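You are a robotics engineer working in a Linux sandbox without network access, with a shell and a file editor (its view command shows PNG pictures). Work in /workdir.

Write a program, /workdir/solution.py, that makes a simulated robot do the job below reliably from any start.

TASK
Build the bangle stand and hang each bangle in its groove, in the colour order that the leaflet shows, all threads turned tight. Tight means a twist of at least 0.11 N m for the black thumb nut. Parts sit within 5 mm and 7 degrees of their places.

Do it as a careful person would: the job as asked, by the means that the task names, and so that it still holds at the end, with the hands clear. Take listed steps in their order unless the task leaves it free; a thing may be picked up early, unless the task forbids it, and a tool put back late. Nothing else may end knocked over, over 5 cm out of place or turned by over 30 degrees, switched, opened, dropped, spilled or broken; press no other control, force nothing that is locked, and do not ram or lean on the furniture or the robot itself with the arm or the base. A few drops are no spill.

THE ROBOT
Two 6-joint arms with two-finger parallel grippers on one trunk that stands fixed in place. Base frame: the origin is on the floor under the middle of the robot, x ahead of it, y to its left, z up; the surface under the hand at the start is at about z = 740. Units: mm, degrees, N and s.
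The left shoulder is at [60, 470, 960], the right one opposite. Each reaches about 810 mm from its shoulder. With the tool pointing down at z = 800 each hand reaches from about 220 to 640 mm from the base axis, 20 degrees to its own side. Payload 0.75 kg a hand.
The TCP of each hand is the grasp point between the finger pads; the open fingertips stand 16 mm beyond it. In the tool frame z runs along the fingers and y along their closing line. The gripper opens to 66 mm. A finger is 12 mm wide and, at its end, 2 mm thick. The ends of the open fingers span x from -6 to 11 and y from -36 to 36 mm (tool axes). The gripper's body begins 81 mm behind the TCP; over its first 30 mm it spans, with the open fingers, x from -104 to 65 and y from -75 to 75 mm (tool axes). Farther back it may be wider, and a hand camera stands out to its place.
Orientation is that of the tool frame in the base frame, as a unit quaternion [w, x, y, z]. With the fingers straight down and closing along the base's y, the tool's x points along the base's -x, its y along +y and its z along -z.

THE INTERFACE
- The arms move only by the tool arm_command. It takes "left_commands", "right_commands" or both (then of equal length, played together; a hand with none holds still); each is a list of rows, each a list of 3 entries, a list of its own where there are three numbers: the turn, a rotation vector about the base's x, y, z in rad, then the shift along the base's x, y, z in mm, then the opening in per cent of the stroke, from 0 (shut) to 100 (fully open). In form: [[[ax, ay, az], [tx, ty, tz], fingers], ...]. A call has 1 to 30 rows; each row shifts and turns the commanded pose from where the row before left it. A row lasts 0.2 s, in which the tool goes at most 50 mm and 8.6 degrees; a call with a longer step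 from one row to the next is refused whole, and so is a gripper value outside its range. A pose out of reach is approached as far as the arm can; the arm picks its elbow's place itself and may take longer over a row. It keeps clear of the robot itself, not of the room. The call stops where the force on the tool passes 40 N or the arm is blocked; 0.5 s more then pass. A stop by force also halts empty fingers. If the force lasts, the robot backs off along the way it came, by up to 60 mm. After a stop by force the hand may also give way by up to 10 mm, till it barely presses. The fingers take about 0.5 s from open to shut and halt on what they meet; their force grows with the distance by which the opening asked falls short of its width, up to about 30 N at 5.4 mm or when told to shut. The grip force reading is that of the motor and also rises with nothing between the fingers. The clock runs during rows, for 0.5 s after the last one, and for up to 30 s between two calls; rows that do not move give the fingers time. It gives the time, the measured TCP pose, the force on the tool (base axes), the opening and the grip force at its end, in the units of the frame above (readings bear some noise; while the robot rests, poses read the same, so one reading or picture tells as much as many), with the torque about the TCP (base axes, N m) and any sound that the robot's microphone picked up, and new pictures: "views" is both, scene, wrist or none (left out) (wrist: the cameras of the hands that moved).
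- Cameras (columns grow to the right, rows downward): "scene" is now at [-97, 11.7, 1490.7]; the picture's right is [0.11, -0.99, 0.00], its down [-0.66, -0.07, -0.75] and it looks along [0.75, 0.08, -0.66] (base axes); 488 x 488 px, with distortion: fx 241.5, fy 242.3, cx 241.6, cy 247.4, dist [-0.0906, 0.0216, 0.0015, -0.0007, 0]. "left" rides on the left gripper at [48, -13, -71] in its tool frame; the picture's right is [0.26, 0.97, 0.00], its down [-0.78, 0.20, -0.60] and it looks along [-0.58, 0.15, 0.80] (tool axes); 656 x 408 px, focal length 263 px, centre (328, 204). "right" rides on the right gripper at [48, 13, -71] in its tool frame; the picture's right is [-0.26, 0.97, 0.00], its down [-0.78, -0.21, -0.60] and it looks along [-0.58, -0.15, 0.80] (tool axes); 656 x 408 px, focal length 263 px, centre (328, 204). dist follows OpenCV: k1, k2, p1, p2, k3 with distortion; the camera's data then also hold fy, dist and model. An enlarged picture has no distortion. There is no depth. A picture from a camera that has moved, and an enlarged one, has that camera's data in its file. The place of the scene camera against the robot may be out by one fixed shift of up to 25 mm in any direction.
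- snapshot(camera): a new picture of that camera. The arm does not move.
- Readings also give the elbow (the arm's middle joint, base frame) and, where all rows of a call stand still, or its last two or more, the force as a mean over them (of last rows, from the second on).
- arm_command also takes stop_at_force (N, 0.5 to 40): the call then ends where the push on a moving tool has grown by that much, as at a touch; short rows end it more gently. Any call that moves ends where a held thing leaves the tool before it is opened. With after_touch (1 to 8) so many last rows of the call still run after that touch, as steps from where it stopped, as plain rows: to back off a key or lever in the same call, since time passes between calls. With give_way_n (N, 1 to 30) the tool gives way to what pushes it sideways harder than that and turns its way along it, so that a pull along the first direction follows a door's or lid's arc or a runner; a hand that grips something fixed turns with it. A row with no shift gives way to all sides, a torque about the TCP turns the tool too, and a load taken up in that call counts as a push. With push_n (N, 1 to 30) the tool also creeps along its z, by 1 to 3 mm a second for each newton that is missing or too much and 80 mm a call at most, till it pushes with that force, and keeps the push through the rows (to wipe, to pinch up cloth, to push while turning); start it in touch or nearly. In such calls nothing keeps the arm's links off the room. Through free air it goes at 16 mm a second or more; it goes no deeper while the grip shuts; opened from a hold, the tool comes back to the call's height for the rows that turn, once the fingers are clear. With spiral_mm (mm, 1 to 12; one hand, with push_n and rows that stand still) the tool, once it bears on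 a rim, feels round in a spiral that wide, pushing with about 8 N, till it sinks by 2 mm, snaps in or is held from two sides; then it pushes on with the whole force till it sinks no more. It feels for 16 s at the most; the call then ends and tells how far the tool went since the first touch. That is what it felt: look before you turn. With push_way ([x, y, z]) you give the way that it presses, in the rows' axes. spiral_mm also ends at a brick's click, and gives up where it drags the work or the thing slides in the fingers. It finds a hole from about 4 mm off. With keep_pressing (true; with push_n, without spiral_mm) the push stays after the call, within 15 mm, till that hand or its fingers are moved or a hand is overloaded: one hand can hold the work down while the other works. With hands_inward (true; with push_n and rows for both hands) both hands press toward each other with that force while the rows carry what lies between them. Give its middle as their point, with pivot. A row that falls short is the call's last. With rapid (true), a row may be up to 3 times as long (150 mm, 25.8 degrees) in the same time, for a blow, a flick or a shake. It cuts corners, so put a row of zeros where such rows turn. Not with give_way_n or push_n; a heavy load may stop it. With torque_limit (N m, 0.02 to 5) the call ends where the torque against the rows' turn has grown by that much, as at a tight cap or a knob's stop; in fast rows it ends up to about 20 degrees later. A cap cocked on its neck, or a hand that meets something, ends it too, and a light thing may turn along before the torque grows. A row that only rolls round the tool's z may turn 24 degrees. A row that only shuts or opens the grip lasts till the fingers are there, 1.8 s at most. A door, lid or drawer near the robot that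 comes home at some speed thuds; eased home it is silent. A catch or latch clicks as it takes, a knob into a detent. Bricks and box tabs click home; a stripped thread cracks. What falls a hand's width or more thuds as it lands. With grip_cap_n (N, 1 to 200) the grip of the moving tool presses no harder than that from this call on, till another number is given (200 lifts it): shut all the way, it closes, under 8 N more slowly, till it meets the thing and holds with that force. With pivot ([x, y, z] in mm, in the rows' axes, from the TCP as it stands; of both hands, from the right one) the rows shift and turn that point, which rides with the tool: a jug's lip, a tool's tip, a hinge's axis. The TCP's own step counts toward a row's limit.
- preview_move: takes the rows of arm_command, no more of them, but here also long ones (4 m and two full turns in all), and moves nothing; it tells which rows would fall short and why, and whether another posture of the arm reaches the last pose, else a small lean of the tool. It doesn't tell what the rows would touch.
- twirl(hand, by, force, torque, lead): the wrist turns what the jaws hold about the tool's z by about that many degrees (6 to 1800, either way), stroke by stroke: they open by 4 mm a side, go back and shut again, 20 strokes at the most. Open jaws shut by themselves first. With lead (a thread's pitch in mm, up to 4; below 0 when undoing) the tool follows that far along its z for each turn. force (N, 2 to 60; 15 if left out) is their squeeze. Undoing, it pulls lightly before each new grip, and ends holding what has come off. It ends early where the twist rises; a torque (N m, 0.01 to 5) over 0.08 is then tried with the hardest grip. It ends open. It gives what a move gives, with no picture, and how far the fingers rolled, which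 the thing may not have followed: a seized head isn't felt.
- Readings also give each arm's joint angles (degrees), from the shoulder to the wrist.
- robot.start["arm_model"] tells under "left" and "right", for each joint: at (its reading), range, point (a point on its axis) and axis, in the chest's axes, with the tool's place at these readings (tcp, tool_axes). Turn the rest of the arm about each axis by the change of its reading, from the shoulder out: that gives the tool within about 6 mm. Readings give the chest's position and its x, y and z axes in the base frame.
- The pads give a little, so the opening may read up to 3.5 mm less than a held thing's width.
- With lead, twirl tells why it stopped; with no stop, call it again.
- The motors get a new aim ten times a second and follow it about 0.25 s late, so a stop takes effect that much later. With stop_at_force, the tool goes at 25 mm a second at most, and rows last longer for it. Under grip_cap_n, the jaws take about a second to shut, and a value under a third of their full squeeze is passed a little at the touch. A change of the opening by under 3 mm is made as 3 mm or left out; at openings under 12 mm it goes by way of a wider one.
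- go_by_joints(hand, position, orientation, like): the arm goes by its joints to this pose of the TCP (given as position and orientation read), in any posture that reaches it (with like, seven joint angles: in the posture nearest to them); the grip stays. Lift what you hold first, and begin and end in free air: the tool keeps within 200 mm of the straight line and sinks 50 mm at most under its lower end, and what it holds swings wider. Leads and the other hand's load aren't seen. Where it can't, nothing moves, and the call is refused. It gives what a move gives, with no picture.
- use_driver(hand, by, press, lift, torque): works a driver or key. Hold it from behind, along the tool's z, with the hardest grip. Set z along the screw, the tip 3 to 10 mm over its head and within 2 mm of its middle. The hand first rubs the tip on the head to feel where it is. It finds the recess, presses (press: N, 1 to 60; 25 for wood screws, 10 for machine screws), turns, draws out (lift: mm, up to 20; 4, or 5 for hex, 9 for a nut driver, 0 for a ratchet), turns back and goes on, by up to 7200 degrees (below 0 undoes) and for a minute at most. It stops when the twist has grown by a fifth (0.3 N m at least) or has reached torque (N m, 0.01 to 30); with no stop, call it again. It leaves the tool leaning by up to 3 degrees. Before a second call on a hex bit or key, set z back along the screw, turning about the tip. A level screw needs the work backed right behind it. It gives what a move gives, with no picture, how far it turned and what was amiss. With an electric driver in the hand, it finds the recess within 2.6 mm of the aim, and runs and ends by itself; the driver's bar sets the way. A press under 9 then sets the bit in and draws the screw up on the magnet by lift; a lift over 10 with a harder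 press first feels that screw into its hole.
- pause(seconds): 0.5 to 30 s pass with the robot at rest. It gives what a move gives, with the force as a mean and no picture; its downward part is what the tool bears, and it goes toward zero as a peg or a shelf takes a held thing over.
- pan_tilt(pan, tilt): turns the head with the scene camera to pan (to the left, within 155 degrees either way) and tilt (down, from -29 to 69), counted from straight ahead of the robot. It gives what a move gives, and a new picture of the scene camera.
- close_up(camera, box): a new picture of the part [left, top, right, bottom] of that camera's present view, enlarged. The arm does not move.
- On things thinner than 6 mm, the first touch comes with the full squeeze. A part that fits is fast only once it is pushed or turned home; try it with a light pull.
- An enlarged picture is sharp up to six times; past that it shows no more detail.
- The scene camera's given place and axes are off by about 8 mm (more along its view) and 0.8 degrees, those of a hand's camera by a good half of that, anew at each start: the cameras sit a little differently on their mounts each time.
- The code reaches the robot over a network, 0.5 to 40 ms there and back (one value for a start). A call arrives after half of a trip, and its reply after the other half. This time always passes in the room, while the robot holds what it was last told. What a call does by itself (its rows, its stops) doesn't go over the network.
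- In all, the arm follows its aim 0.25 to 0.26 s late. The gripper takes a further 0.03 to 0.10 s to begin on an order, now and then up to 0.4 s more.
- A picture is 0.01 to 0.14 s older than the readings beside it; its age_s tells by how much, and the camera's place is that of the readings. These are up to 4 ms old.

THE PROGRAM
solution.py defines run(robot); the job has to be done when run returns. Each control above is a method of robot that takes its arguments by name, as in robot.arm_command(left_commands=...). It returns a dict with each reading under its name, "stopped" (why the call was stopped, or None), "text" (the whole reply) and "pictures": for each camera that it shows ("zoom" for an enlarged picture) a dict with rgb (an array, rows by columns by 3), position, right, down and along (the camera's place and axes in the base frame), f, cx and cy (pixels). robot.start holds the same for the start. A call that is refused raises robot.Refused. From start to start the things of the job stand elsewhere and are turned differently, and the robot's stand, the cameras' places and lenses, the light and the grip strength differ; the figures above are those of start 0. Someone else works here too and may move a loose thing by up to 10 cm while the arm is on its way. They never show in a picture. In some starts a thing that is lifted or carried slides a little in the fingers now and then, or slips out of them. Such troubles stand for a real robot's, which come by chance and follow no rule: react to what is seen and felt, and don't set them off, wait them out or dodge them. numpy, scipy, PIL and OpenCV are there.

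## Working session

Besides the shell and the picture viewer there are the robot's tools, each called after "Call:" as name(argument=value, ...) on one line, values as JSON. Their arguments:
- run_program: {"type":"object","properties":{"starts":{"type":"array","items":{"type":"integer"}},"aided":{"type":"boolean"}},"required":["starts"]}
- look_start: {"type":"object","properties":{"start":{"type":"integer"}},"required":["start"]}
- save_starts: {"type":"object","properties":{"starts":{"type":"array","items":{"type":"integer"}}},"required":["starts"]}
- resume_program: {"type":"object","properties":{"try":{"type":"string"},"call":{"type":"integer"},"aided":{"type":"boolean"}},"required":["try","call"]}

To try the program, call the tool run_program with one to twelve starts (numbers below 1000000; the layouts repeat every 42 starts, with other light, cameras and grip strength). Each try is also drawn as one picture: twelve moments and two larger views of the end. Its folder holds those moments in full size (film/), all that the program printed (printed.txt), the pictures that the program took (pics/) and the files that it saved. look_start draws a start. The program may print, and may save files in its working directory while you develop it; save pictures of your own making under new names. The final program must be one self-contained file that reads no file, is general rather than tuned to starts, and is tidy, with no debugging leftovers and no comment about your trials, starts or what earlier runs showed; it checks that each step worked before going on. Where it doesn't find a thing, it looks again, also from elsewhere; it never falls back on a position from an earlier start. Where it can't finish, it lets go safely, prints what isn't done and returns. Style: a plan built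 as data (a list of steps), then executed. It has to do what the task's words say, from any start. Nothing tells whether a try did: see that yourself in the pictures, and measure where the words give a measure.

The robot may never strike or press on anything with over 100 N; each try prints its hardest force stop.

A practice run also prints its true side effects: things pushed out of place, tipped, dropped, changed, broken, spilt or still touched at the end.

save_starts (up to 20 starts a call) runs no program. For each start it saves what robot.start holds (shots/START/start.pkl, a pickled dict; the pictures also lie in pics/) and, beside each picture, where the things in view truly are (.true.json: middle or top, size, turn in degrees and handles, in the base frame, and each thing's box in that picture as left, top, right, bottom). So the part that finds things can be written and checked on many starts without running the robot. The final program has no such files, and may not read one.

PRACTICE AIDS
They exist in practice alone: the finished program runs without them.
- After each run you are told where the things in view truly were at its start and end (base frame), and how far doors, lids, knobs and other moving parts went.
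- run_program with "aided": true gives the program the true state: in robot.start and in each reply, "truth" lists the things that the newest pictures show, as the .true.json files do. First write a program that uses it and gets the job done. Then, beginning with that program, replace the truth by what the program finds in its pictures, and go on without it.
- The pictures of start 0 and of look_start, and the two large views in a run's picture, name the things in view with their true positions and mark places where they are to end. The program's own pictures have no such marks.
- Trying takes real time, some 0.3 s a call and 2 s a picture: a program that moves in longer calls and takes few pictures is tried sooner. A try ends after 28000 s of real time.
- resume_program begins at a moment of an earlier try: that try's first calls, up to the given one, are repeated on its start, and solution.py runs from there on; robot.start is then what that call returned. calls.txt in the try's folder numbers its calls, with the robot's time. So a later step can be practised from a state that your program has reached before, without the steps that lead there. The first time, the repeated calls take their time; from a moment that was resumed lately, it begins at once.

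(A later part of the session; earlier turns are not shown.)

```bash
cd /workdir; cat src/70_skills.py
```

```text
# ------------------------------------------------------------ getting ready

def clear_view(bench):
    for arm in bench.arms:
        arm.follow(paced(arm, [arm.q, arm.joints_for(PARK[arm.hand])])).go()


def level_head(bench):
    """Find the foot, and correct the head's height and tilt so that the foot lies level on the table."""
    seen = bench.search_foot(spread([1, 1, 4], 20)).pose
    upright = turn_about(bench.head.pose[:3, 3], np.cross(seen[:3, 2], EZ))
    correction = shift(z=FOOT_TOP - (upright @ seen)[2, 3]) @ upright
    bench.head.pose, seen = correction @ bench.head.pose, correction @ seen
    bench.foot.pose, bench.foot.place = level(seen[:3, 3], yaw_of(seen[:3, 0])), "foot"


def find_tray(bench, overview, side):
    """A tray's pose, from its dark floor and then its wooden rim."""
    _, rough = find_rectangle(overview, is_darker, TRAY_HALF, 200, 25, shift(470, 300 * side, TRAY_FLOOR),
                              (150, 110), 4.0, range(-24, 25, 6))
    view = bench.look(bench.head, square(rough[:3, 3], 150, 60), 20)
    _, pose = find_rectangle(view, is_wood, TRAY_HALF, 6, 6, level(rough[:3, 3]), 60, 2.0, range(-24, 25, 2))
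    score, pose = find_rectangle(view, is_wood, TRAY_HALF, 5, 5, pose, 6, 1.5, np.arange(-1.5, 2, 0.5))
    if score < 0.1:
        raise Trouble("a tray is not in sight")
    # Rolls may hide the left tray's near rim, and its post holder hides the far one.
    options = [pose @ shift(x=x) for x in range(-40, 41, 2)]
    return options[likeness(view, FULL_HOLDER, options).argmax()] if side > 0 else pose


def find_leaflet(overview, tray):
    """The leaflet stands behind a tray: its lower edge is a dark line, and its print is busy."""
    _, pose = find_line(overview, shift(tray[0, 3] + 240, tray[1, 3] + 40, TABLE), (110, 150), range(-12, 26), dark_line)
    colour, valid = overview.plan(pose @ turned(y=-75) @ shift(x=140), (110, 400), 4.0)
    busy = (np.abs(np.diff(colour.mean(-1), axis=1)).clip(0, 8) * valid[:, 1:]).mean(1)
    return pose @ shift(y=4 * np.convolve(busy, np.ones(100), "same").argmax() - 400)


def fill_slots(bench, parts, slots):
    """Tell which of these parts stands in which slot of a holder."""
    view = bench.look(bench.head, np.vstack([put(slot, part.shape.corners) for slot in slots for part in parts]), 15)
    scores = np.array([likeness(view, part.shape, slots, bench.things()) for part in parts])
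    for row, column in zip(*linear_sum_assignment(-scores)):
        parts[row].pose = slots[column]
    for part in parts:
        guess = Guess(part.shape, part.pose, spread(2, [2, 2, 1])).fit([view], bench.things(part), (6, 3, 2))
        part.pose = guess.pose if guess.share > 0.2 else None


def survey(bench):
    overview = bench.look(bench.head, WORK_AREA, 0)
    left, right = (find_tray(bench, overview, side) for side in (1, -1))
    _, bench.edge = find_line(overview, shift((left + right)[0, 3] / 2 - 220, 0, TABLE), (80, 300), range(-4, 5), brightening)
    bench.fixtures = [(TRAY, left), (POST_HOLDER, left), (TRAY, right), (RACK, right), (SIGN_HOLDER, right),
                      (LEAFLET, find_leaflet(overview, right))]
    trays = {"post": left, "roll": left, "bangle": right, "nut": right, "sign": right}
    bench.parts = [bench.foot] + [Part(place.part, trays[place.part.split()[-1]][:3, 3]) for place in PLACES.values()]
    for family, slots in (("post", POST_SLOTS), ("bangle", RACK_SLOTS), ("sign", SIGN_SLOTS)):
        fill_slots(bench, [part for part in bench.parts if part.name.endswith(family)],
                   [trays[family] @ slot for slot in slots])
    for part in bench.parts:
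        if part.pose is None:
            bench.find(part, bench.head, part.seen, 230)


def calibration_poses(bench, arm):
    """Poses in which a hand's camera sees the foot, with the joints as different as may be."""
    space, toward = bench.space(arm), yaw_of(bench.foot.pose[:3, 3] - arm.shoulder)
    for swing, tilt, height in ((0, 0, 1010), (-65, 12, 960), (-50, -22, 930), (0, 30, 900),
                                (55, -20, 960), (70, 20, 990), (20, -10, 900), (-25, 35, 1000),
                                (30, 35, 950), (-35, 25, 880), (10, 20, 1060)):
        pose = tool_pose([0, 0, height], toward + swing, tilt)
        eye, sight = put(pose, arm.mount[:3, 3]), pose[:3, :3] @ unit([-0.33, 0, 1])
        pose[:2, 3] = (bench.foot.pose[:3, 3] - eye - sight * (FOOT_TOP - eye[2]) / sight[2])[:2]
        for nearer in range(0, 200, 10):
            option = shift(*-nearer * heading(toward)) @ pose
            q = arm.joints_for(option)
            if arm.allows(q, 8) and min(space.gap(*body) for body in moving_bodies(arm, q)) >= ROOMY:
                yield option
                break


def calibrate(bench, hand):
    """Learn where an arm and its camera truly are, from views of its fingers and of the foot."""
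    arm = next(arm for arm in bench.arms if arm.hand == hand)
    for number, pose in enumerate(islice(calibration_poses(bench, arm), 7)):
        bench.travel(arm, pose, 40.0)
        if number == 0:
            arm.sight_fingers()
        bench.locate_foot()
        arm.sight(FOOT, bench.foot.pose, bench.things(bench.foot))
    bench.park(arm)
    if sum(q is not None for q, *_ in arm.sights) < 4:
        raise Trouble(f"the {hand} camera does not see the foot")


def reach_in(arm, tool, grasp, force=FULL_GRIP):
    """Close in on a grasp from the standoff, and shut the jaws on it."""
    for back, step in ((13, 15), (0, 5)):
        pose = tool @ shift(z=-back)
        arm.line(pose, step).go().settle(pose, within=1.3, turn_within=1.5, tries=3)
    width = arm.grip(force)
    if not -min(2.5, 0.7 * grasp.width) < width - grasp.width < (3 if grasp.lean is IDENTITY else 7):
        let_go(arm, grasp.opening)
        raise Trouble(f"the {arm.hand} hand closed to {width:.0f} mm instead of {grasp.width:.0f}")


def let_go(arm, opening, back=STANDOFF):
    """Take all strain off, open the jaws and draw back."""
    arm.load = None
    arm.relax().jaws(opening).go(free=False)
    poses = [arm.pose @ shift(z=-share * back) for share in (1, 0.7, 0.4)]
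    arm.line(next((pose for pose in poses if arm.allows(arm.joints_for(pose))), arm.pose), 10).go()


def slide_foot(bench, arm, grasp, path):
    """Pull the foot along a path. It trails the soft arm, so each pull is reckoned from where it has got to."""
    bench.park(bench.other(arm))
    arm.opening = grasp.opening
    bench.travel(arm, bench.foot.pose @ grasp.pose @ shift(z=-STANDOFF))
    planned = bench.foot.pose
    bench.locate_foot()
    guess = Guess(FOOT, bench.foot.pose, spread(1, 3)).fit([arm.look()], bench.things(bench.foot))
    if guess.share < 0.4 or apart(planned, bench.foot.pose)[0] > 8:
        raise Trouble("the foot is no longer where it was")
    reach_in(arm, guess.pose @ grasp.pose, grasp)
    hold, lead = inv(bench.foot.pose) @ arm.pose, bench.foot.pose
    for goal in path[1:-1:2] + 5 * path[-1:]:
        before, lead, grip = lead, goal @ inv(bench.foot.pose) @ lead, inv(arm.pose) @ bench.foot.pose
        count = int(max(np.divide(apart(before, lead), (10, 5)))) + 1
        joints = [arm.joints_for(blend(before, lead, (i + 1) / count) @ hold) for i in range(count)]
        if not all(arm.allows(q) for q in joints) or not near(lead, goal, 50, 25):
            break
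        trailing = arm.follow(joints).go(free=False).pose @ grip
        bench.locate_foot(level(np.r_[trailing[:2, 3], FOOT_TOP], yaw_of(trailing[:3, 0])))
        if near(bench.foot.pose, path[-1], 4, 2):
            break
    let_go(arm, grasp.opening)


def bring_foot(bench):
    """Slide and turn the foot to where both arms can work over it."""
    for part in bench.parts:
        if part.pose is None:
            bench.seek(part)
    for done in range(6):
        bench.locate_foot()
        floor = FootMap(bench)
        for arm, grasp, region, goal in floor.strokes(0.7 * done ** 2):
            tool = bench.foot.pose @ grasp.pose
            if tightness(Space(bench.things(bench.foot)), arm, [tool, tool @ shift(z=-STANDOFF)], grasp.opening) < np.inf:
                slide_foot(bench, arm, grasp, floor.path(region, goal))
                break
        else:
            return


# ---------------------------------------------------------------- assembly

def pick_visit(bench, arm, part, pose):
    way = part.kind.lift * EZ if part.kind.gates or not part.place else 8 * EZ
    return Visit(Space(bench.things(part)), arm, pose, way, part.kind.symmetries, part.kind.grasps, taking=True)


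def place_visit(bench, arm, part, name, grasps):
    end, start = put(target := bench.target(name), way_in(name))
    return Visit(Space(bench.things(part)), arm, frame(target[:3, :3], end), start - end,
                 part.kind.symmetries, grasps, tilt=0 if part.kind.gates else 30)


def direct_choice(bench, part, pose, name):
    """The best way to take a part at a pose and bring it to a place without letting go."""
    return min((choose(pick_visit(bench, arm, part, pose), place_visit(bench, arm, part, name, part.kind.grasps))
                for arm in bench.arms), key=first)


def stepping_stones(bench, name):
    """Free places of the same sort, where a post or a roll can be taken anew by either hand."""
    return [other for other, place in PLACES.items()
            if other != name and other.endswith(name.split()[-1]) and other.endswith(("post", "roll"))
            and bench.mounted(place.parent) and not bench.mounted(other)]


def best_move(bench, part, name):
    """The cost of bringing a part to its place, and the grasp and the place to begin with."""
    choice = direct_choice(bench, part, part.pose, name)
    moves = [(choice.cost, part, choice, name)]
    for stone in stepping_stones(bench, name) if choice.cost > 8 else ():
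        choice = direct_choice(bench, part, part.pose, stone)
        if choice.arm:
            onward = direct_choice(bench, part, bench.target(stone) @ shift(z=part.kind.stop), name)
            moves.append((choice.cost + onward.cost + 2, part, choice, stone))
    return min(moves, key=first)


def free_rests(bench, part):
    """Poses in which a part can be put down with room around it, those nearest to the stand first."""
    space, trays = Space(bench.things(part)), [pose[1, 3] for shape, pose in bench.fixtures if shape is TRAY]
    spots = [np.array([bench.edge[0, 3] + x, y, 0])
             for x in range(45, 330, 40) for y in np.arange(min(trays) - 170, max(trays) + 100, 40)]
    spots = [spot + bench.ground(spot) * EZ for spot in spots if bench.ground(spot) < FOOT_TOP and spot[1] > WALL_Y + 90]
    spots.sort(key=lambda spot: norm((spot - bench.foot.pose[:3, 3])[:2] * [2, 1]))
    for (rest, yaws), spot in product(part.kind.rests, spots):
        steady = np.ptp(put(rest, part.shape.corners)[:, 2]) < 40
        for yaw in range(0, int(yaws[-1]) + 1, 60) if steady else ():
            pose = level(spot, yaw) @ shift(*-put(rest, part.shape.middle)[:2]) @ rest
            corners = put(pose, part.shape.corners)
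            if (corners[:, 0].min() > bench.edge[0, 3] + 15 and space.gap(part.shape, shift(z=14) @ pose) > 13
                    and all(bench.ground(corner) == spot[2] for corner in corners[::5])):
                yield pose


def take(bench, part, choice):
    arm, grasp = choice.arm, choice.grasp
    bench.watch(bench.other(arm))
    planned = part.pose @ choice.symmetries[0]
    part.pose, arm.opening = planned, grasp.opening
    bench.travel(arm, planned @ grasp.pose @ grasp.lean @ shift(z=-STANDOFF))
    part.pose = seen = bench.sight_part(arm, part)
    if not near(seen, planned, 14, 20):
        raise Trouble(f"the {part.name} lies otherwise than it seemed")
    tool, lift = seen @ grasp.pose @ grasp.lean, part.kind.lift if part.kind.gates or not part.place else 8
    try:
        reach_in(arm, tool, grasp, FULL_GRIP if grasp.lean is IDENTITY else 8)
    except Trouble:
        if not part.place:
            part.lose(seen[:3, 3])
        raise
    arm.load, arm.held, arm.grasp = part, inv(grasp.pose), grasp
    if apart(arm.line(shift(z=lift) @ tool, 10).go(free=False).pose, shift(z=lift) @ tool)[0] > 11:
        arm.line(tool, 10).go(free=False)
        let_go(arm, grasp.opening)
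        raise Trouble(f"the {part.name} does not come free")
    part.place = None
    if arm.squeeze != FULL_GRIP:
        arm.grip()


def put_down(bench, arm, pose=None):
    """Set the held part down: at a pose, or wherever there is room."""
    part, grasp = arm.load, arm.grasp._replace(pose=inv(arm.held))
    for pose in free_rests(bench, part) if pose is None else [pose]:
        choice = choose(Visit(bench.space(arm), arm, shift(z=1) @ pose, 30 * EZ, part.kind.symmetries, [grasp]), effort=60)
        if choice.arm:
            tool = pose @ choice.symmetries[0] @ grasp.pose
            bench.travel(arm, shift(z=30) @ tool)
            arm.line(shift(z=6) @ tool, 8).go().settle(shift(z=6) @ tool, within=2, turn_within=2, tries=2)
            arm.push(tool, -2 * EZ, tool[:3, 3])
            part.pose = pose
            return let_go(arm, grasp.opening)
    raise Trouble(f"there is no room to put the {part.name} down")


def detour(bench, parts, name):
    """Put a part down in a pose from which it can go to its place; failing that, in another way than it lies."""
    options = []
    for part in parts:
        picks = [pick for arm in bench.arms if choose(pick := pick_visit(bench, arm, part, part.pose)).arm]
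        goals = [place_visit(bench, arm, part, goal, part.kind.grasps)
                 for goal in [name] + stepping_stones(bench, name) for arm in bench.arms]
        for pose in free_rests(bench, part) if picks else ():
            rests = [Visit(pick.space, pick.arm, shift(z=1) @ pose, 30 * EZ, pick.symmetries, pick.grasps) for pick in picks]
            choice = min((choose(pick, rest, effort=100) for pick, rest in zip(picks, rests)), key=first)
            if choice.arm:
                again = {arm: pick_visit(bench, arm, part, pose) for arm in bench.arms}
                onward = min(choose(again[goal.arm], goal, effort=150).cost for goal in goals)
                changed = apart(likest(part.kind, pose, part.pose), part.pose)[1] > 40
                options.append((choice.cost + min(onward, 50 if changed else 100), part, choice, pose))
                if onward < 7 or sum(option[0] < 50 for option in options) > 12:
                    break
    if not options:
        raise Trouble(f"the {parts[0].name} cannot be taken where it lies")
    _, part, choice, pose = min(options, key=first)
    take(bench, part, choice)
    put_down(bench, choice.arm, pose)


def fetch(bench, name):
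    """Have a part for a place in a hand, and return that arm."""
    for _ in range(5):
        holder = next((arm for arm in bench.arms if arm.load), None)
        if holder:
            return holder
        finished = list(takewhile(name.__ne__, PLACES))
        parts = [part for part in bench.parts if part.name == PLACES[name].part and part.place not in finished]
        for part in parts:
            if part.pose is None:
                bench.seek(part)
        parts = [part for part in parts if part.place == name] or [part for part in parts if part.pose is not None]
        if not parts:
            raise Trouble(f"the {PLACES[name].part} is nowhere to be seen")
        _, part, choice, goal = min((best_move(bench, part, name) for part in parts), key=first)
        if not choice.arm:
            detour(bench, parts, name)
            continue
        take(bench, part, choice)
        if goal != name:
            seat(bench, choice.arm, goal)
    raise Trouble(f"there is no way to bring the {PLACES[name].part} to its place")


class Fitting:
    """A held part on its way into a place. Points are given in the place's frame, for the part's origin."""

    def __init__(self, bench, arm, name):
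        self.bench, self.arm, self.name, self.kind = bench, arm, name, arm.load.kind
        self.end, self.start = way_in(name)
        self.symmetry = inv(likest(self.kind, arm.pose @ arm.held, bench.target(name))) @ arm.pose @ arm.held

    def tool(self, point):
        return self.bench.target(self.name) @ shift(*point) @ self.symmetry @ inv(self.arm.held)

    def where(self):
        return put(inv(self.bench.target(self.name)), (self.arm.pose @ self.arm.held)[:3, 3])

    def measure(self):
        self.bench.measure_load(self.arm, self.name)

    def settle(self, point, **options):
        tip = point + EZ * self.kind.shape.corners[:, 2].min() * bool(self.kind.gates)
        return self.arm.settle(self.tool(point), put(self.bench.target(self.name), tip), **options)

    def under_way(self):
        """Whether the part is between the start of its way and the end, or on its roll."""
        way, here = self.start - self.end, self.where() - self.end
        along = here @ unit(way)
        upright = apart(self.symmetry, inv(self.bench.target(self.name)) @ self.arm.pose @ self.arm.held)[1] < 10
        return upright and -25 < along < norm(way) - 10 and norm(here - along * unit(way)) < 15

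    def approach(self):
        """Bring the part to the start of its way in, and see how it sits in the hand there."""
        if self.under_way():
            return self.measure()
        for _ in range(3):
            self.bench.locate_foot()
            grasp = self.arm.grasp._replace(pose=inv(self.arm.held))
            choice = choose(place_visit(self.bench, self.arm, self.arm.load, self.name, [grasp]))
            if not choice.arm:
                put_down(self.bench, self.arm)
                raise Trouble("the part cannot be brought to its place as it is held")
            self.symmetry = choice.symmetries[0]
            planned = self.tool(self.start)
            self.bench.travel(self.arm, planned)
            self.bench.watch(self.bench.other(self.arm))
            self.bench.locate_foot()
            self.measure()
            if near(self.tool(self.start), planned, 12, 7):
                return

    def enter(self, gate):
        """Line the part up just over a gate and ease it in; if it lands on the rim, try a little to the side."""
        for offset in [0 * EX] * 2 + [0.9 * heading(yaw) for yaw in (0, 180, 90, 270)]:
            self.arm.line(self.tool((gate + 4) * EZ), 6).go()
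            self.settle((gate + 3) * EZ, within=1.2, weights=(1, 1, 0.6), tries=3)
            self.measure()
            self.settle(offset + (gate + 1.5) * EZ, within=0.5, turn_within=1.0, weights=(1, 1, 0.35))
            self.settle(offset + (gate - 5) * EZ, within=0.6, turn_within=1.5, weights=(1, 1, 0.4), tries=4, free=False)
            if self.where()[2] < gate - 3:
                return
        raise Trouble(f"the {self.arm.load.name} does not go in")

    def insert(self):
        for gate in self.kind.gates:
            if self.where()[2] > gate - 4:
                self.enter(gate)
        for force, rock, enough in ((4, 0 * EX, 2), (9, 1.5 * EX, 2.5), (9, -1.5 * EX, 3),
                                    (12, 1.5 * EY, 3.5), (12, -1.5 * EY, 4)):
            tip = self.bench.target(self.name)[:3, 3]
            self.arm.line(self.tool(self.end), 4).go(free=False)
            self.arm.push(turn_about(tip, rad(rock)) @ self.tool(self.end), -force * EZ, tip)
            self.measure()
            if self.where()[2] < self.end[2] + enough:
                return
            if self.where()[2] > self.kind.gates[-1] - 2:
                break
        raise Trouble(f"the {self.arm.load.name} does not go home")

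    def thread(self):
        """Pass a bangle over its roll, clear of it, and lower it into the groove."""
        if not self.under_way():
            self.arm.line(self.tool(self.start), 10).go()
            self.settle(self.start, within=2.0, turn_within=2.5, tries=3)
        self.arm.line(self.tool(self.end), 10).go()
        self.measure()
        self.settle(self.end - 3 * EZ, within=1.5, turn_within=1.5, tries=3)
        self.settle(5.5 * EZ, within=1.2, turn_within=1.5, tries=3, free=False)


def mount(bench, name):
    if PLACES[name].part != "nut" or not bench.mounted(name):
        seat(bench, fetch(bench, name), name)


def seat(bench, arm, name):
    """Put the held part in a place, let go, and see that it sits there."""
    part, fitting = arm.load, Fitting(bench, arm, name)
    fitting.approach()
    fitting.insert() if part.kind.gates else fitting.thread()
    part.pose, part.place = bench.target(name) @ shift(z=part.kind.stop), name
    let_go(arm, arm.grasp.opening)
    bench.inspect(arm, name)
    if part.kind.stop:
        if not on_stud(bench, name):
            raise Trouble(f"the {name} has not stayed on its stud")
        return
    distance, angle = bench.misfit(name)
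    if distance > 4.2 or angle > 5.5:
        raise Trouble(f"the {name} sits {distance:.1f} mm and {angle:.1f} degrees from its place")


def on_stud(bench, name):
    """Whether a nut is on its stud. There the thread has caught it, so that it cannot be lifted off."""
    nut = bench.mounted(name)
    if norm(put(inv(bench.target(name)), nut.pose[:3, 3])[:2]) > 4.5:
        nut.place = None
    return nut.place == name


NUT_OPENING, NUT_DEPTH = 35, 3.5
TIGHT, IDLE_TORQUE = 0.11, 0.07     # N m: what a nut needs, and the most that the wrist reads of its own friction


def turning_range(bench, nut):
    """The arm, the slant and the range of yaws with which a nut is best turned."""
    space, options = Space(bench.things(nut)), [(np.inf,)]
    for tilt, arm in product(sorted(range(-24, 25, 6), key=abs), bench.arms):
        if (tilt / 9) ** 2 > min(options, key=first)[0]:
            break
        yaws = yaw_of(nut.pose[:3, 3] - arm.shoulder) + np.arange(150, -151, -15)
        tools = np.array([[pinch(nut.pose[:3, 3], yaw, tilt, NUT_DEPTH) @ shift(z=z) for z in (6, -24)] for yaw in yaws])
        costs = reach_cost(arm, tools[:, 0, :3, 3] - (HAND + 6) * tools[:, 0, :3, 2])
        costs = np.array([cost if cost == np.inf else cost + tightness(space, arm, pair @ shift(z=-3), NUT_OPENING)
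                          for cost, pair in zip(costs, tools)])
        runs, count = ndimage.label(costs < np.inf)
        for run in range(1, count + 1):
            if (runs == run).sum() > 3:
                span = np.ptp(yaws[runs == run])
                options.append((400 / span + (tilt / 9) ** 2 + 0.3 * costs[runs == run].mean(), arm, tilt, yaws[runs == run]))
    if len(options) == 1:
        raise Trouble("no arm can turn the nut")
    _, arm, tilt, yaws = min(options, key=first)
    return arm, tilt, np.linspace(yaws[0], yaws[-1], int(np.ptp(yaws) / 19) + 2)


def stroke(arm, tools, **options):
    """Turn a nut through tool poses, and come back with open jaws.

    Returns the share of the way that was made, and the twist at its end; that is None if the nut was missed.
    """
    if apart(arm.pose, tools[0])[0] > 8:
        arm.line(tools[0], 6).go()
    arm.settle(tools[0], within=1.5, turn_within=2.0, tries=3)
    joints = [arm.joints_for(tool) for tool in tools]
    if not all(arm.allows(q) for q in joints):
        raise Trouble("the nut is out of reach")
    try:
        arm.jaws(0).follow(joints[1:], rapid=True).go(free=False, rapid=True, **options)
        torque = arm.moment[2] if arm.width > 15 else None
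    except Stopped:
        torque = np.inf
    made = norm(joints - arm.q, axis=1).argmin()
    arm.relax().jaws(NUT_OPENING).follow(joints[:max(made, 1)][::-1], rapid=True).go(rapid=True)
    return made / (len(joints) - 1), torque


def tighten(bench, name):
    """Run a nut down in long strokes till it resists; then try it in a short one, till the fingers slip on it."""
    mount(bench, name)
    nut = bench.mounted(name)
    arm, tilt, yaws = turning_range(bench, nut)
    bench.watch(bench.other(arm))
    arm.opening = NUT_OPENING
    bench.travel(arm, pinch(nut.pose[:3, 3], yaws[0], tilt, NUT_DEPTH) @ shift(z=-24))
    turns, looked, resists, tight = 0.0, -np.inf, False, 0
    for _ in range(int(THREAD * 360 / np.ptp(yaws)) + 10):
        if turns - looked > 2:
            bench.locate_foot()
            drift, looked = bench.inspect(arm, name), turns
            left = put(inv(bench.target(name)), nut.pose[:3, 3])[2]
            if tight and left < 2.2:
                return let_go(arm, NUT_OPENING, 30)
            if tight > 1 or not on_stud(bench, name):
                break
            # The post wobbles in its hole, so the hand aims at the middle of that play.
            seat = put(drift, np.r_[put(bench.foot.pose, on_foot(name)[:3, 3])[:2], bench.target(name)[2, 3]])
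        way = yaws[:3] if resists else yaws
        heights = np.clip(left - (turns - looked) - (way[0] - way) / 360, 0, STUD)
        tools = [pinch(seat + height * EZ, yaw, tilt, NUT_DEPTH) for height, yaw in zip(heights, way)]
        share, torque = stroke(arm, tools, **{} if resists else {"torque_limit": TIGHT})
        turns += share * np.ptp(way) / 360
        slipped = resists and torque is not None and TIGHT + IDLE_TORQUE < torque < np.inf
        resists, tight = torque is not None and torque > TIGHT + IDLE_TORQUE, tight + slipped
        if slipped or torque is None:
            looked = -np.inf
    let_go(arm, NUT_OPENING, 30)
    raise Trouble(f"the {name} does not run down")


def review(bench):
    """Look over the bangles once more, and hang anew any that has left its groove."""
    for name, place in PLACES.items():
        if not KINDS[place.part].gates:
            if bench.mounted(name):
                for arm in bench.arms:
                    bench.watch(arm)
                bench.inspect(bench.arm_near(bench.target(name)[:3, 3]), name)
            if not bench.mounted(name) or max(np.divide(bench.misfit(name), (4.5, 6.5))) > 1:
                mount(bench, name)


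def rest_hands(bench):
    for arm in bench.arms:
        if arm.load:
            put_down(bench, arm)
    bench.park(*bench.arms)


def recover(bench):
    """After trouble: note what has been dropped, and take empty hands away from whatever they are at."""
    for arm in bench.arms:
        arm.cancel()
        arm.failures.append(arm.goal)
        if arm.load and not arm.holds():
            arm.load.lose((arm.pose @ arm.held)[:3, 3])
            arm.load = None
        if not arm.load and bench.fixtures and bench.space(arm).gap(*arm.bodies()[0]) < 8:
            let_go(arm, max(arm.opening, arm.width + 12))
```

```bash
cd /workdir; cat src/80_plan.py; cat src/40_parts.py
```

```text
# ---------------------------------------------------------------- the plan

Step = namedtuple("Step", "title action arguments", defaults=((),))
ATTEMPTS = 5


def steps_for(name):
    yield Step(f"put the {name} in its place", mount, (name,))
    if PLACES[name].part == "nut":
        yield Step(f"turn the {name} tight", tighten, (name,))


PLAN = [
    Step("take the hands out of the view", clear_view),
    Step("find the foot", level_head),
    Step("find the parts", survey),
    *[Step(f"calibrate the {hand} arm", calibrate, (hand,)) for hand in SIDE],
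    Step("set the foot where both arms reach it", bring_foot),
    *[step for name in PLACES for step in steps_for(name)],
    Step("check the stand", review),
]
LAST_STEP = Step("take the hands away", rest_hands)


def carry_out(bench, step, refused):
    """Try a step till it has worked. Returns whether it has."""
    for arm in bench.arms:
        arm.failures.clear()
    for attempt in range(ATTEMPTS):
        try:
            if attempt:
                recover(bench)
            step.action(bench, *step.arguments)
            return True
        except (Trouble, refused) as trouble:
            print(f"Trying to {step.title}: {trouble}")
    return False


def run(robot):
    bench, steps = Bench(robot), list(PLAN)
    while steps and carry_out(bench, steps[0], robot.Refused):
        steps.pop(0)
    with suppress(Trouble, robot.Refused):
        recover(bench)
    if not carry_out(bench, LAST_STEP, robot.Refused):
        steps.append(LAST_STEP)
    print("Not done: " + "; ".join(step.title for step in steps) if steps else "The stand is built and the bangles hang.")


# ------------------------------------------------------------------- parts

TABLE, TRAY_FLOOR, FOOT_TOP, WALL_Y = 740.0, 748.0, 764.0, -610.0
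FINGERTIP, PAD_X = 16.0, 2.7


def hsv(colour):
    return np.moveaxis(cv2.cvtColor(colour.astype(np.float32), cv2.COLOR_RGB2HSV), -1, 0)


def paint(hue, width, least, most=1.01, darkest=30):
    """The test for a colour: its hue within a width, and its saturation within bounds."""
    def material(colour):
        own, saturation, value = hsv(colour)
        return (np.abs(wrap(own - hue)) < width) & (saturation > least) & (saturation < most) & (value > darkest)
    return material


def is_black(colour):
    return colour.max(-1) < 80


def is_dark(colour):
    return colour.max(-1) < 125


def is_white(colour):
    return (colour.min(-1) > 100) & (colour.min(-1) > 0.9 * colour.max(-1))


def is_steel(colour):
    return colour[..., 0] - colour[..., 2] < 0.14 * colour.max(-1)


is_wood, is_velvet = paint(31, 17, 0.22, 0.68), paint(262, 26, 0.09, 0.32)
is_cream = paint(45, 32, 0.04, 0.26, 75)
BANGLE_PAINT = {"red": paint(1, 11, 0.45), "orange": paint(24, 11, 0.66), "yellow": paint(49, 11, 0.62),
                "green": paint(115, 28, 0.33), "teal": paint(179, 20, 0.33), "blue": paint(224, 18, 0.38),
                "purple": paint(275, 22, 0.35), "pink": paint(333, 15, 0.25), "white": is_white, "black": is_black}


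def finger(side, width, reach):
    """The last stretch of a finger, in the tool's frame."""
    inner = side * width / 2
    return Block((-2.35 - 0.32 * reach, 7.75 + 0.2 * reach, inner + side * 0.083 * reach,
                  inner + side * (1.6 + 0.435 * reach), FINGERTIP - reach),
                 (-2.35, 7.75, inner, inner + side * 1.6, FINGERTIP), reach / 16, open_ends=[0])


@lru_cache(maxsize=None)
def fingers(width):
    roots = [Block((-24, 28, side * (width / 2 + 4), side * (width / 2 + 28), -81),
                   (-18, 25, side * (width / 2 + 3), side * (width / 2 + 22), -24)) for side in (-1, 1)]
    return Shape(Skin([finger(side, width, 56) for side in (-1, 1)] + roots, is_black))


# The rest of a hand: the fingers' rail, the wrist, the motor and the camera.
PALM = {hand: Shape(Skin([box(36, 152, -88, -62), box(68, 50, -200, -85, x=-4), box(71, 44, -128, -86, x=-70.5),
                          box(51, 28, -86, -60, x=40.5, y=13 * side)], is_black)) for hand, side in SIDE.items()}
ARM_LINK = Shape(Skin([Tube(32, -20, 300, step=8)], is_black))

HAND_POINTS = {hand: np.vstack([palm.points[::8], fingers(66).corners]) for hand, palm in PALM.items()}
DECK = np.array([187.0, 842.0])     # the x and z of the edge of the robot's own deck, as the motors read them

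# Fixtures. A tray's frame is the middle of its floor, x away from the robot.
TRAY_HALF = np.array([130.5, 110.5])
TRAY = Shape(hull=[box(*2 * TRAY_HALF, -8, 0)])
POST_HOLDER = Shape(Skin([box(32, 190, 0, 24, x=102)], is_black))
POST_SLOTS = [shift(102, y, 2) for y in (-68, 0, 68)]
FULL_HOLDER = Shape(*POST_HOLDER.skins, Skin([box(16, 16, 24, 58, x=102, y=y, open_ends=[1]) for y in (-68, 0, 68)],
                                             is_wood, WOOD_HUE))
RACK = Shape(hull=[box(40, 200, 0, 16, x=x) for x in (11, -81)])
RACK_SLOTS = [shift(x, y, 29) for x in (11, -81) for y in range(-84, 85, 42)]
SIGN_HOLDER = Shape(Skin([box(22, 82, 0, 12, x=102, y=-62)], is_wood, WOOD_HUE))
SIGN_SLOTS = [shift(102, -62, 2)]
LEAFLET = Shape(hull=[Block((0, 150, -220, 220, 0), (76, 78, -220, 220, 297))])

# The foot's frame: the middle of its top face, x from the sign's slot toward the tall post's hole.
HOLE_X = {"short": -64.0, "middling": 16.0, "tall": 96.0}
SLOT_X, HOLE_DEPTH, SLOT_DEPTH = -105.0, 18.0, 9.0
FOOT_HALF = np.array([120.0, 80.0])
FOOT_LIPS = np.vstack([hole_lips([x, 0, -1.2], 16.4) for x in HOLE_X.values()])
FOOT, FOOT_FACE = (Shape(Skin([box(*2 * FOOT_HALF, -21, 0, 4.0, open_ends=unseen)], is_wood, WOOD_HUE,
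                              lambda eye: FOOT_LIPS)) for unseen in ([], [0]))

POST_LENGTH = {"short": 102.0, "middling": 152.0, "tall": 202.0}
TENON, STUD, HUB, THREAD = 30.0, 14.0, 32.0, 6.0
ROLL_HALF = {"long": 105.0, "short": 67.0}
INNER, OUTER = 43.0, 81.0
HUB_LIPS = np.vstack([hole_lips([0, 0, side * 14.8], 10.4, 2.0) for side in (1, -1)])
BANGLE_RADIUS, BANGLE_BORE, GROOVE_RADIUS = 29.75, 25.0, 12.5

# What there is to know of a kind of part. lift is how far it has to rise out of its holder. gates are the heights
# over its place at which it enters something, and stop is the one at which pushing ends. flip turns it into the
# other pose that looks most like its own. A round part has an axis.
Kind = namedtuple("Kind", "shape grasps symmetries rests lift gates stop flip axis", defaults=((), 0.0, None, None))

# A grasp: the tool's pose in the part's frame once it is held, what the gripper then reads, how wide it opens
# around the part, and a lean that the tool may have while taking it.
Grasp = namedtuple("Grasp", "cost pose width opening lean", defaults=(IDENTITY,))


def pinch(point, yaw, tilt, depth):
    """The tool's pose whose fingertips reach this deep past a point."""
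    return tool_pose(point, yaw, tilt) @ shift(-PAD_X, 0, depth - FINGERTIP)


def rest(height, period, step, **turns):
    return shift(z=height) @ turned(**turns), np.arange(0, period, step)


def post_kind(length):
    """The frame is the middle of the lower end. Above the shoulder come the tenon and the stud.

    Grasps from which the hand's camera sees it end on cost more.
    """
    shoulder = length - STUD - TENON
    shape = Shape(Skin([box(16, 16, 0, shoulder), box(10, 10, shoulder, shoulder + TENON - 1.2, 2.0)], is_wood, WOOD_HUE),
                  Skin([Tube(3, length - STUD, length - 0.8, step=1.0, rims=())], is_steel, -WOOD_HUE))
    grasps = [Grasp(1.5 * (10 <= tilt <= 30), pinch([0, 0, shoulder - 10], 0, tilt, 5), 15.0, 30)
              for tilt in range(-70, 71, 10)]
    return Kind(shape, grasps, [turned(z=yaw) for yaw in range(0, 360, 90)],
                [rest(0, 90, 15), rest(8, 360, 5, x=90)], 40, [HOLE_DEPTH])


def roll_kind(half):
    """The frame is the middle of the hub, y along the roll and z along the hub's hole."""
    bounds = [HUB / 2] + [y + side * 10.5 for y in (INNER, OUTER) if y < half for side in (-1, 1)] + [half - 3.5, half]
    radii = [15, GROOVE_RADIUS] * (len(bounds) // 2 - 1) + [15, 11]
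    velvet = [Tube(radius, *sorted([side * start, side * end]), axis=1, rims=[side] * (end > half - 4))
              for radius, start, end in zip(radii, bounds, bounds[1:]) for side in (-1, 1)]
    hub = box(HUB, HUB, -HUB / 2, HUB / 2, 2.0)
    shape = Shape(Skin([hub], is_wood, WOOD_HUE, lambda eye: HUB_LIPS[HUB_LIPS[:, 2] * unit(eye)[2] > 6]),
                  Skin(velvet, is_velvet, rim=paint(305, 68, 0.05, 0.3, 15)), hull=[hub, Tube(15, -half, half, axis=1)])
    grasps = [Grasp(cost, pinch([0, 0, height], 90, tilt, 6), 31.2, opening)
              for tilt in range(-50, 51, 5) for cost, height, opening in ((0, 3, 46), (1.5, 10, 40))]
    grasps += [Grasp(6, turned(y=roll) @ pinch([0, y, 0], 90, tilt, 5), 29.0, 42)
               for y in (-25, 25) for roll in range(-90, 91, 15) for tilt in (-20, 0, 20)]
    return Kind(shape, grasps, [turned(y=over, z=yaw) for over in (0, 180) for yaw in (0, 180)],
                [rest(HUB / 2, 180, 5)], 55, [TENON + STUD, TENON], flip=turned(y=90))


def nut_kind():
    """The frame is the middle of the knurled head, z away from the collar."""
    out = Tube(3.1, 0, 1).spokes(1.2)
    mouths = [edge_rows(3.1 * out + z * EZ, np.cross(EZ, out), -out, LIP) for z in (5, -9)]
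    shape = Shape(Skin([Tube(10.8, -5, 5, step=1.5), Tube(7.5, -9, -5, step=1.5)], is_black, DARK_HUE,
                       lambda eye: mouths[int(eye[2] < 0)][:len(out) * (abs(unit(eye)[2]) > 0.4)]))
    grasps = [Grasp(cost, pinch([0, 0, height], 0, tilt, 4), 20.4, opening)
              for tilt in range(-140, 141, 5) for cost, height, opening in ((0, 0, 33), (1.5, 2, 28), (4, 5, 28))]
    faces = [shift(z=-2) @ turned(x=x) @ pinch([0, 0, 0], 0, 0, 3) for x in (-90, 90)]
    grasps += [Grasp(4, pose, 13.2, 25) for pose in faces]
    grasps += [Grasp(6, pose, 13.2, 28, turn_about(PAD_X * EX, rad(lean) * EZ)) for pose in faces for lean in (-14, 14)]
    return Kind(shape, grasps, [turned(z=yaw) for yaw in range(0, 360, 8)],
                [rest(9, 1, 1), rest(10.8, 360, 15, x=90), rest(5, 1, 1, x=180)], 45, [STUD - 3], THREAD,
                shift(z=-2) @ turned(x=180) @ shift(z=2), EZ)


def sign_kind():
    """The frame is the middle of the lower edge, with the print toward -x."""
    grasps = [Grasp((lean / 8) ** 2, pinch([0, 0, 39], yaw, tilt, 5), 3.0, 22,
                    turn_about([0, 0, FINGERTIP - 5], rad(lean) * EX))
              for yaw in (-90, 90) for tilt in range(-45, 46, 15) for lean in range(-24, 25, 4)]
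    return Kind(Shape(Skin([box(4, 66, 0, 44, 2.0)], is_cream, stroke=2.5)), grasps, [IDENTITY],
                [rest(0, 180, 6), rest(2, 180, 6, y=90)], 30, [SLOT_DEPTH])


def bangle_kind(material):
    """The frame is the middle of the ring, y along its axis. It is held by its faces, or lying flat by its wall."""
    wall = (BANGLE_RADIUS + BANGLE_BORE) / 2
    grasps = [Grasp(0, pinch([0, 0, wall], 0, 0, 4.5), 11.2, 25)]
    grasps += [Grasp(2, turned(x=90) @ pinch([0, wall, 2], 0, tilt, 3), 4.0, 18) for tilt in (-50, -40, 40, 50)]
    ring = Tube(BANGLE_RADIUS, -6, 6, BANGLE_BORE, axis=1)
    return Kind(Shape(Skin([ring], material, DARK_HUE if material is is_black else None)), grasps,
                [turned(y=roll) @ turned(z=yaw) for roll in range(0, 360, 8) for yaw in (0, 180)],
                [rest(BANGLE_RADIUS, 180, 10), rest(6, 1, 1, x=90)], 45, axis=EY)


def foot_kind():
    """It is too heavy to carry about. It is slid, pinched between an end face and the nearest hole."""
    grasps = [Grasp(cost + (tilt / 40) ** 2, pinch([x, 0, 0], yaw, tilt, 7 - abs(tilt) / 20), width, width + 13)
              for x, width, cost in ((-96.1, 46.8, 0), (112.1, 14.8, 0.5))
              for yaw in (-90, 90) for tilt in range(-30, 31, 15)]
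    return Kind(FOOT, grasps, [IDENTITY], [], 0)


def likest(kind, pose, wanted):
    """Of the poses in which a part looks as it does in this one, the nearest to the one wanted."""
    pose = max((pose @ symmetry for symmetry in kind.symmetries), key=lambda twin: (twin * wanted)[:3, :3].sum())
    return pose if kind.axis is None else pose @ frame(rot(kind.axis * (kind.axis @ rotvec(inv(pose) @ wanted))))


KINDS = {"foot": foot_kind(), "sign": sign_kind(), "nut": nut_kind(),
         **{f"{size} post": post_kind(length) for size, length in POST_LENGTH.items()},
         **{f"{size} roll": roll_kind(half) for size, half in ROLL_HALF.items()},
         **{f"{colour} bangle": bangle_kind(material) for colour, material in BANGLE_PAINT.items()}}

# The leaflet. Each tier has a post, a roll, and bangles in the grooves from the viewer's left to right.
GROOVES = (OUTER, INNER, -INNER, -OUTER)
TIERS = {"low": ("short", "long", ("red", "orange", "yellow", "green")),
         "middle": ("middling", "long", ("teal", "blue", "purple", "pink")),
         "top": ("tall", "short", (None, "white", "black", None))}

# A place takes a kind of part, at an offset from the part in another place.
Place = namedtuple("Place", "part parent offset")
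PLACES = {
    "sign": Place("sign", "foot", shift(SLOT_X, 0, -SLOT_DEPTH)),
    **{f"{post} post": Place(f"{post} post", "foot", shift(HOLE_X[post], 0, -HOLE_DEPTH))
       for post, _, _ in TIERS.values()},
    **{f"{tier} roll": Place(f"{roll} roll", f"{post} post", shift(z=POST_LENGTH[post] - STUD - TENON + HUB / 2))
       for tier, (post, roll, _) in TIERS.items()},
    **{f"{tier} nut": Place("nut", f"{tier} roll", shift(z=TENON + STUD - HUB / 2 - 1)) for tier in reversed(TIERS)},
    **{f"{colour} bangle": Place(f"{colour} bangle", f"{tier} roll", shift(0, y, GROOVE_RADIUS - BANGLE_BORE))
       for distance in (INNER, OUTER) for tier, (_, _, colours) in TIERS.items()
       for colour, y in zip(colours, GROOVES) if colour and abs(y) == distance},
}
HOVER = 20.0     # how far a part waits before the place where it goes in or on


def on_foot(name):
    """The pose of a place in the foot's frame."""
    return IDENTITY if name == "foot" else on_foot(PLACES[name].parent) @ PLACES[name].offset


def way_in(name):
    """In a place's own frame, where the part's way ends while it is held, and where that way begins."""
    place = PLACES[name]
    kind = KINDS[place.part]
    if kind.gates:
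        return kind.stop * EZ, (kind.gates[0] + HOVER) * EZ
    groove, end = place.offset[1, 3], KINDS[PLACES[place.parent].part].shape.corners[:, 1].max()
    centred = (BANGLE_BORE - GROOVE_RADIUS + 1.5) * EZ
    return centred, centred + (np.sign(groove) * (end + HOVER + 2) - groove) * EY
```

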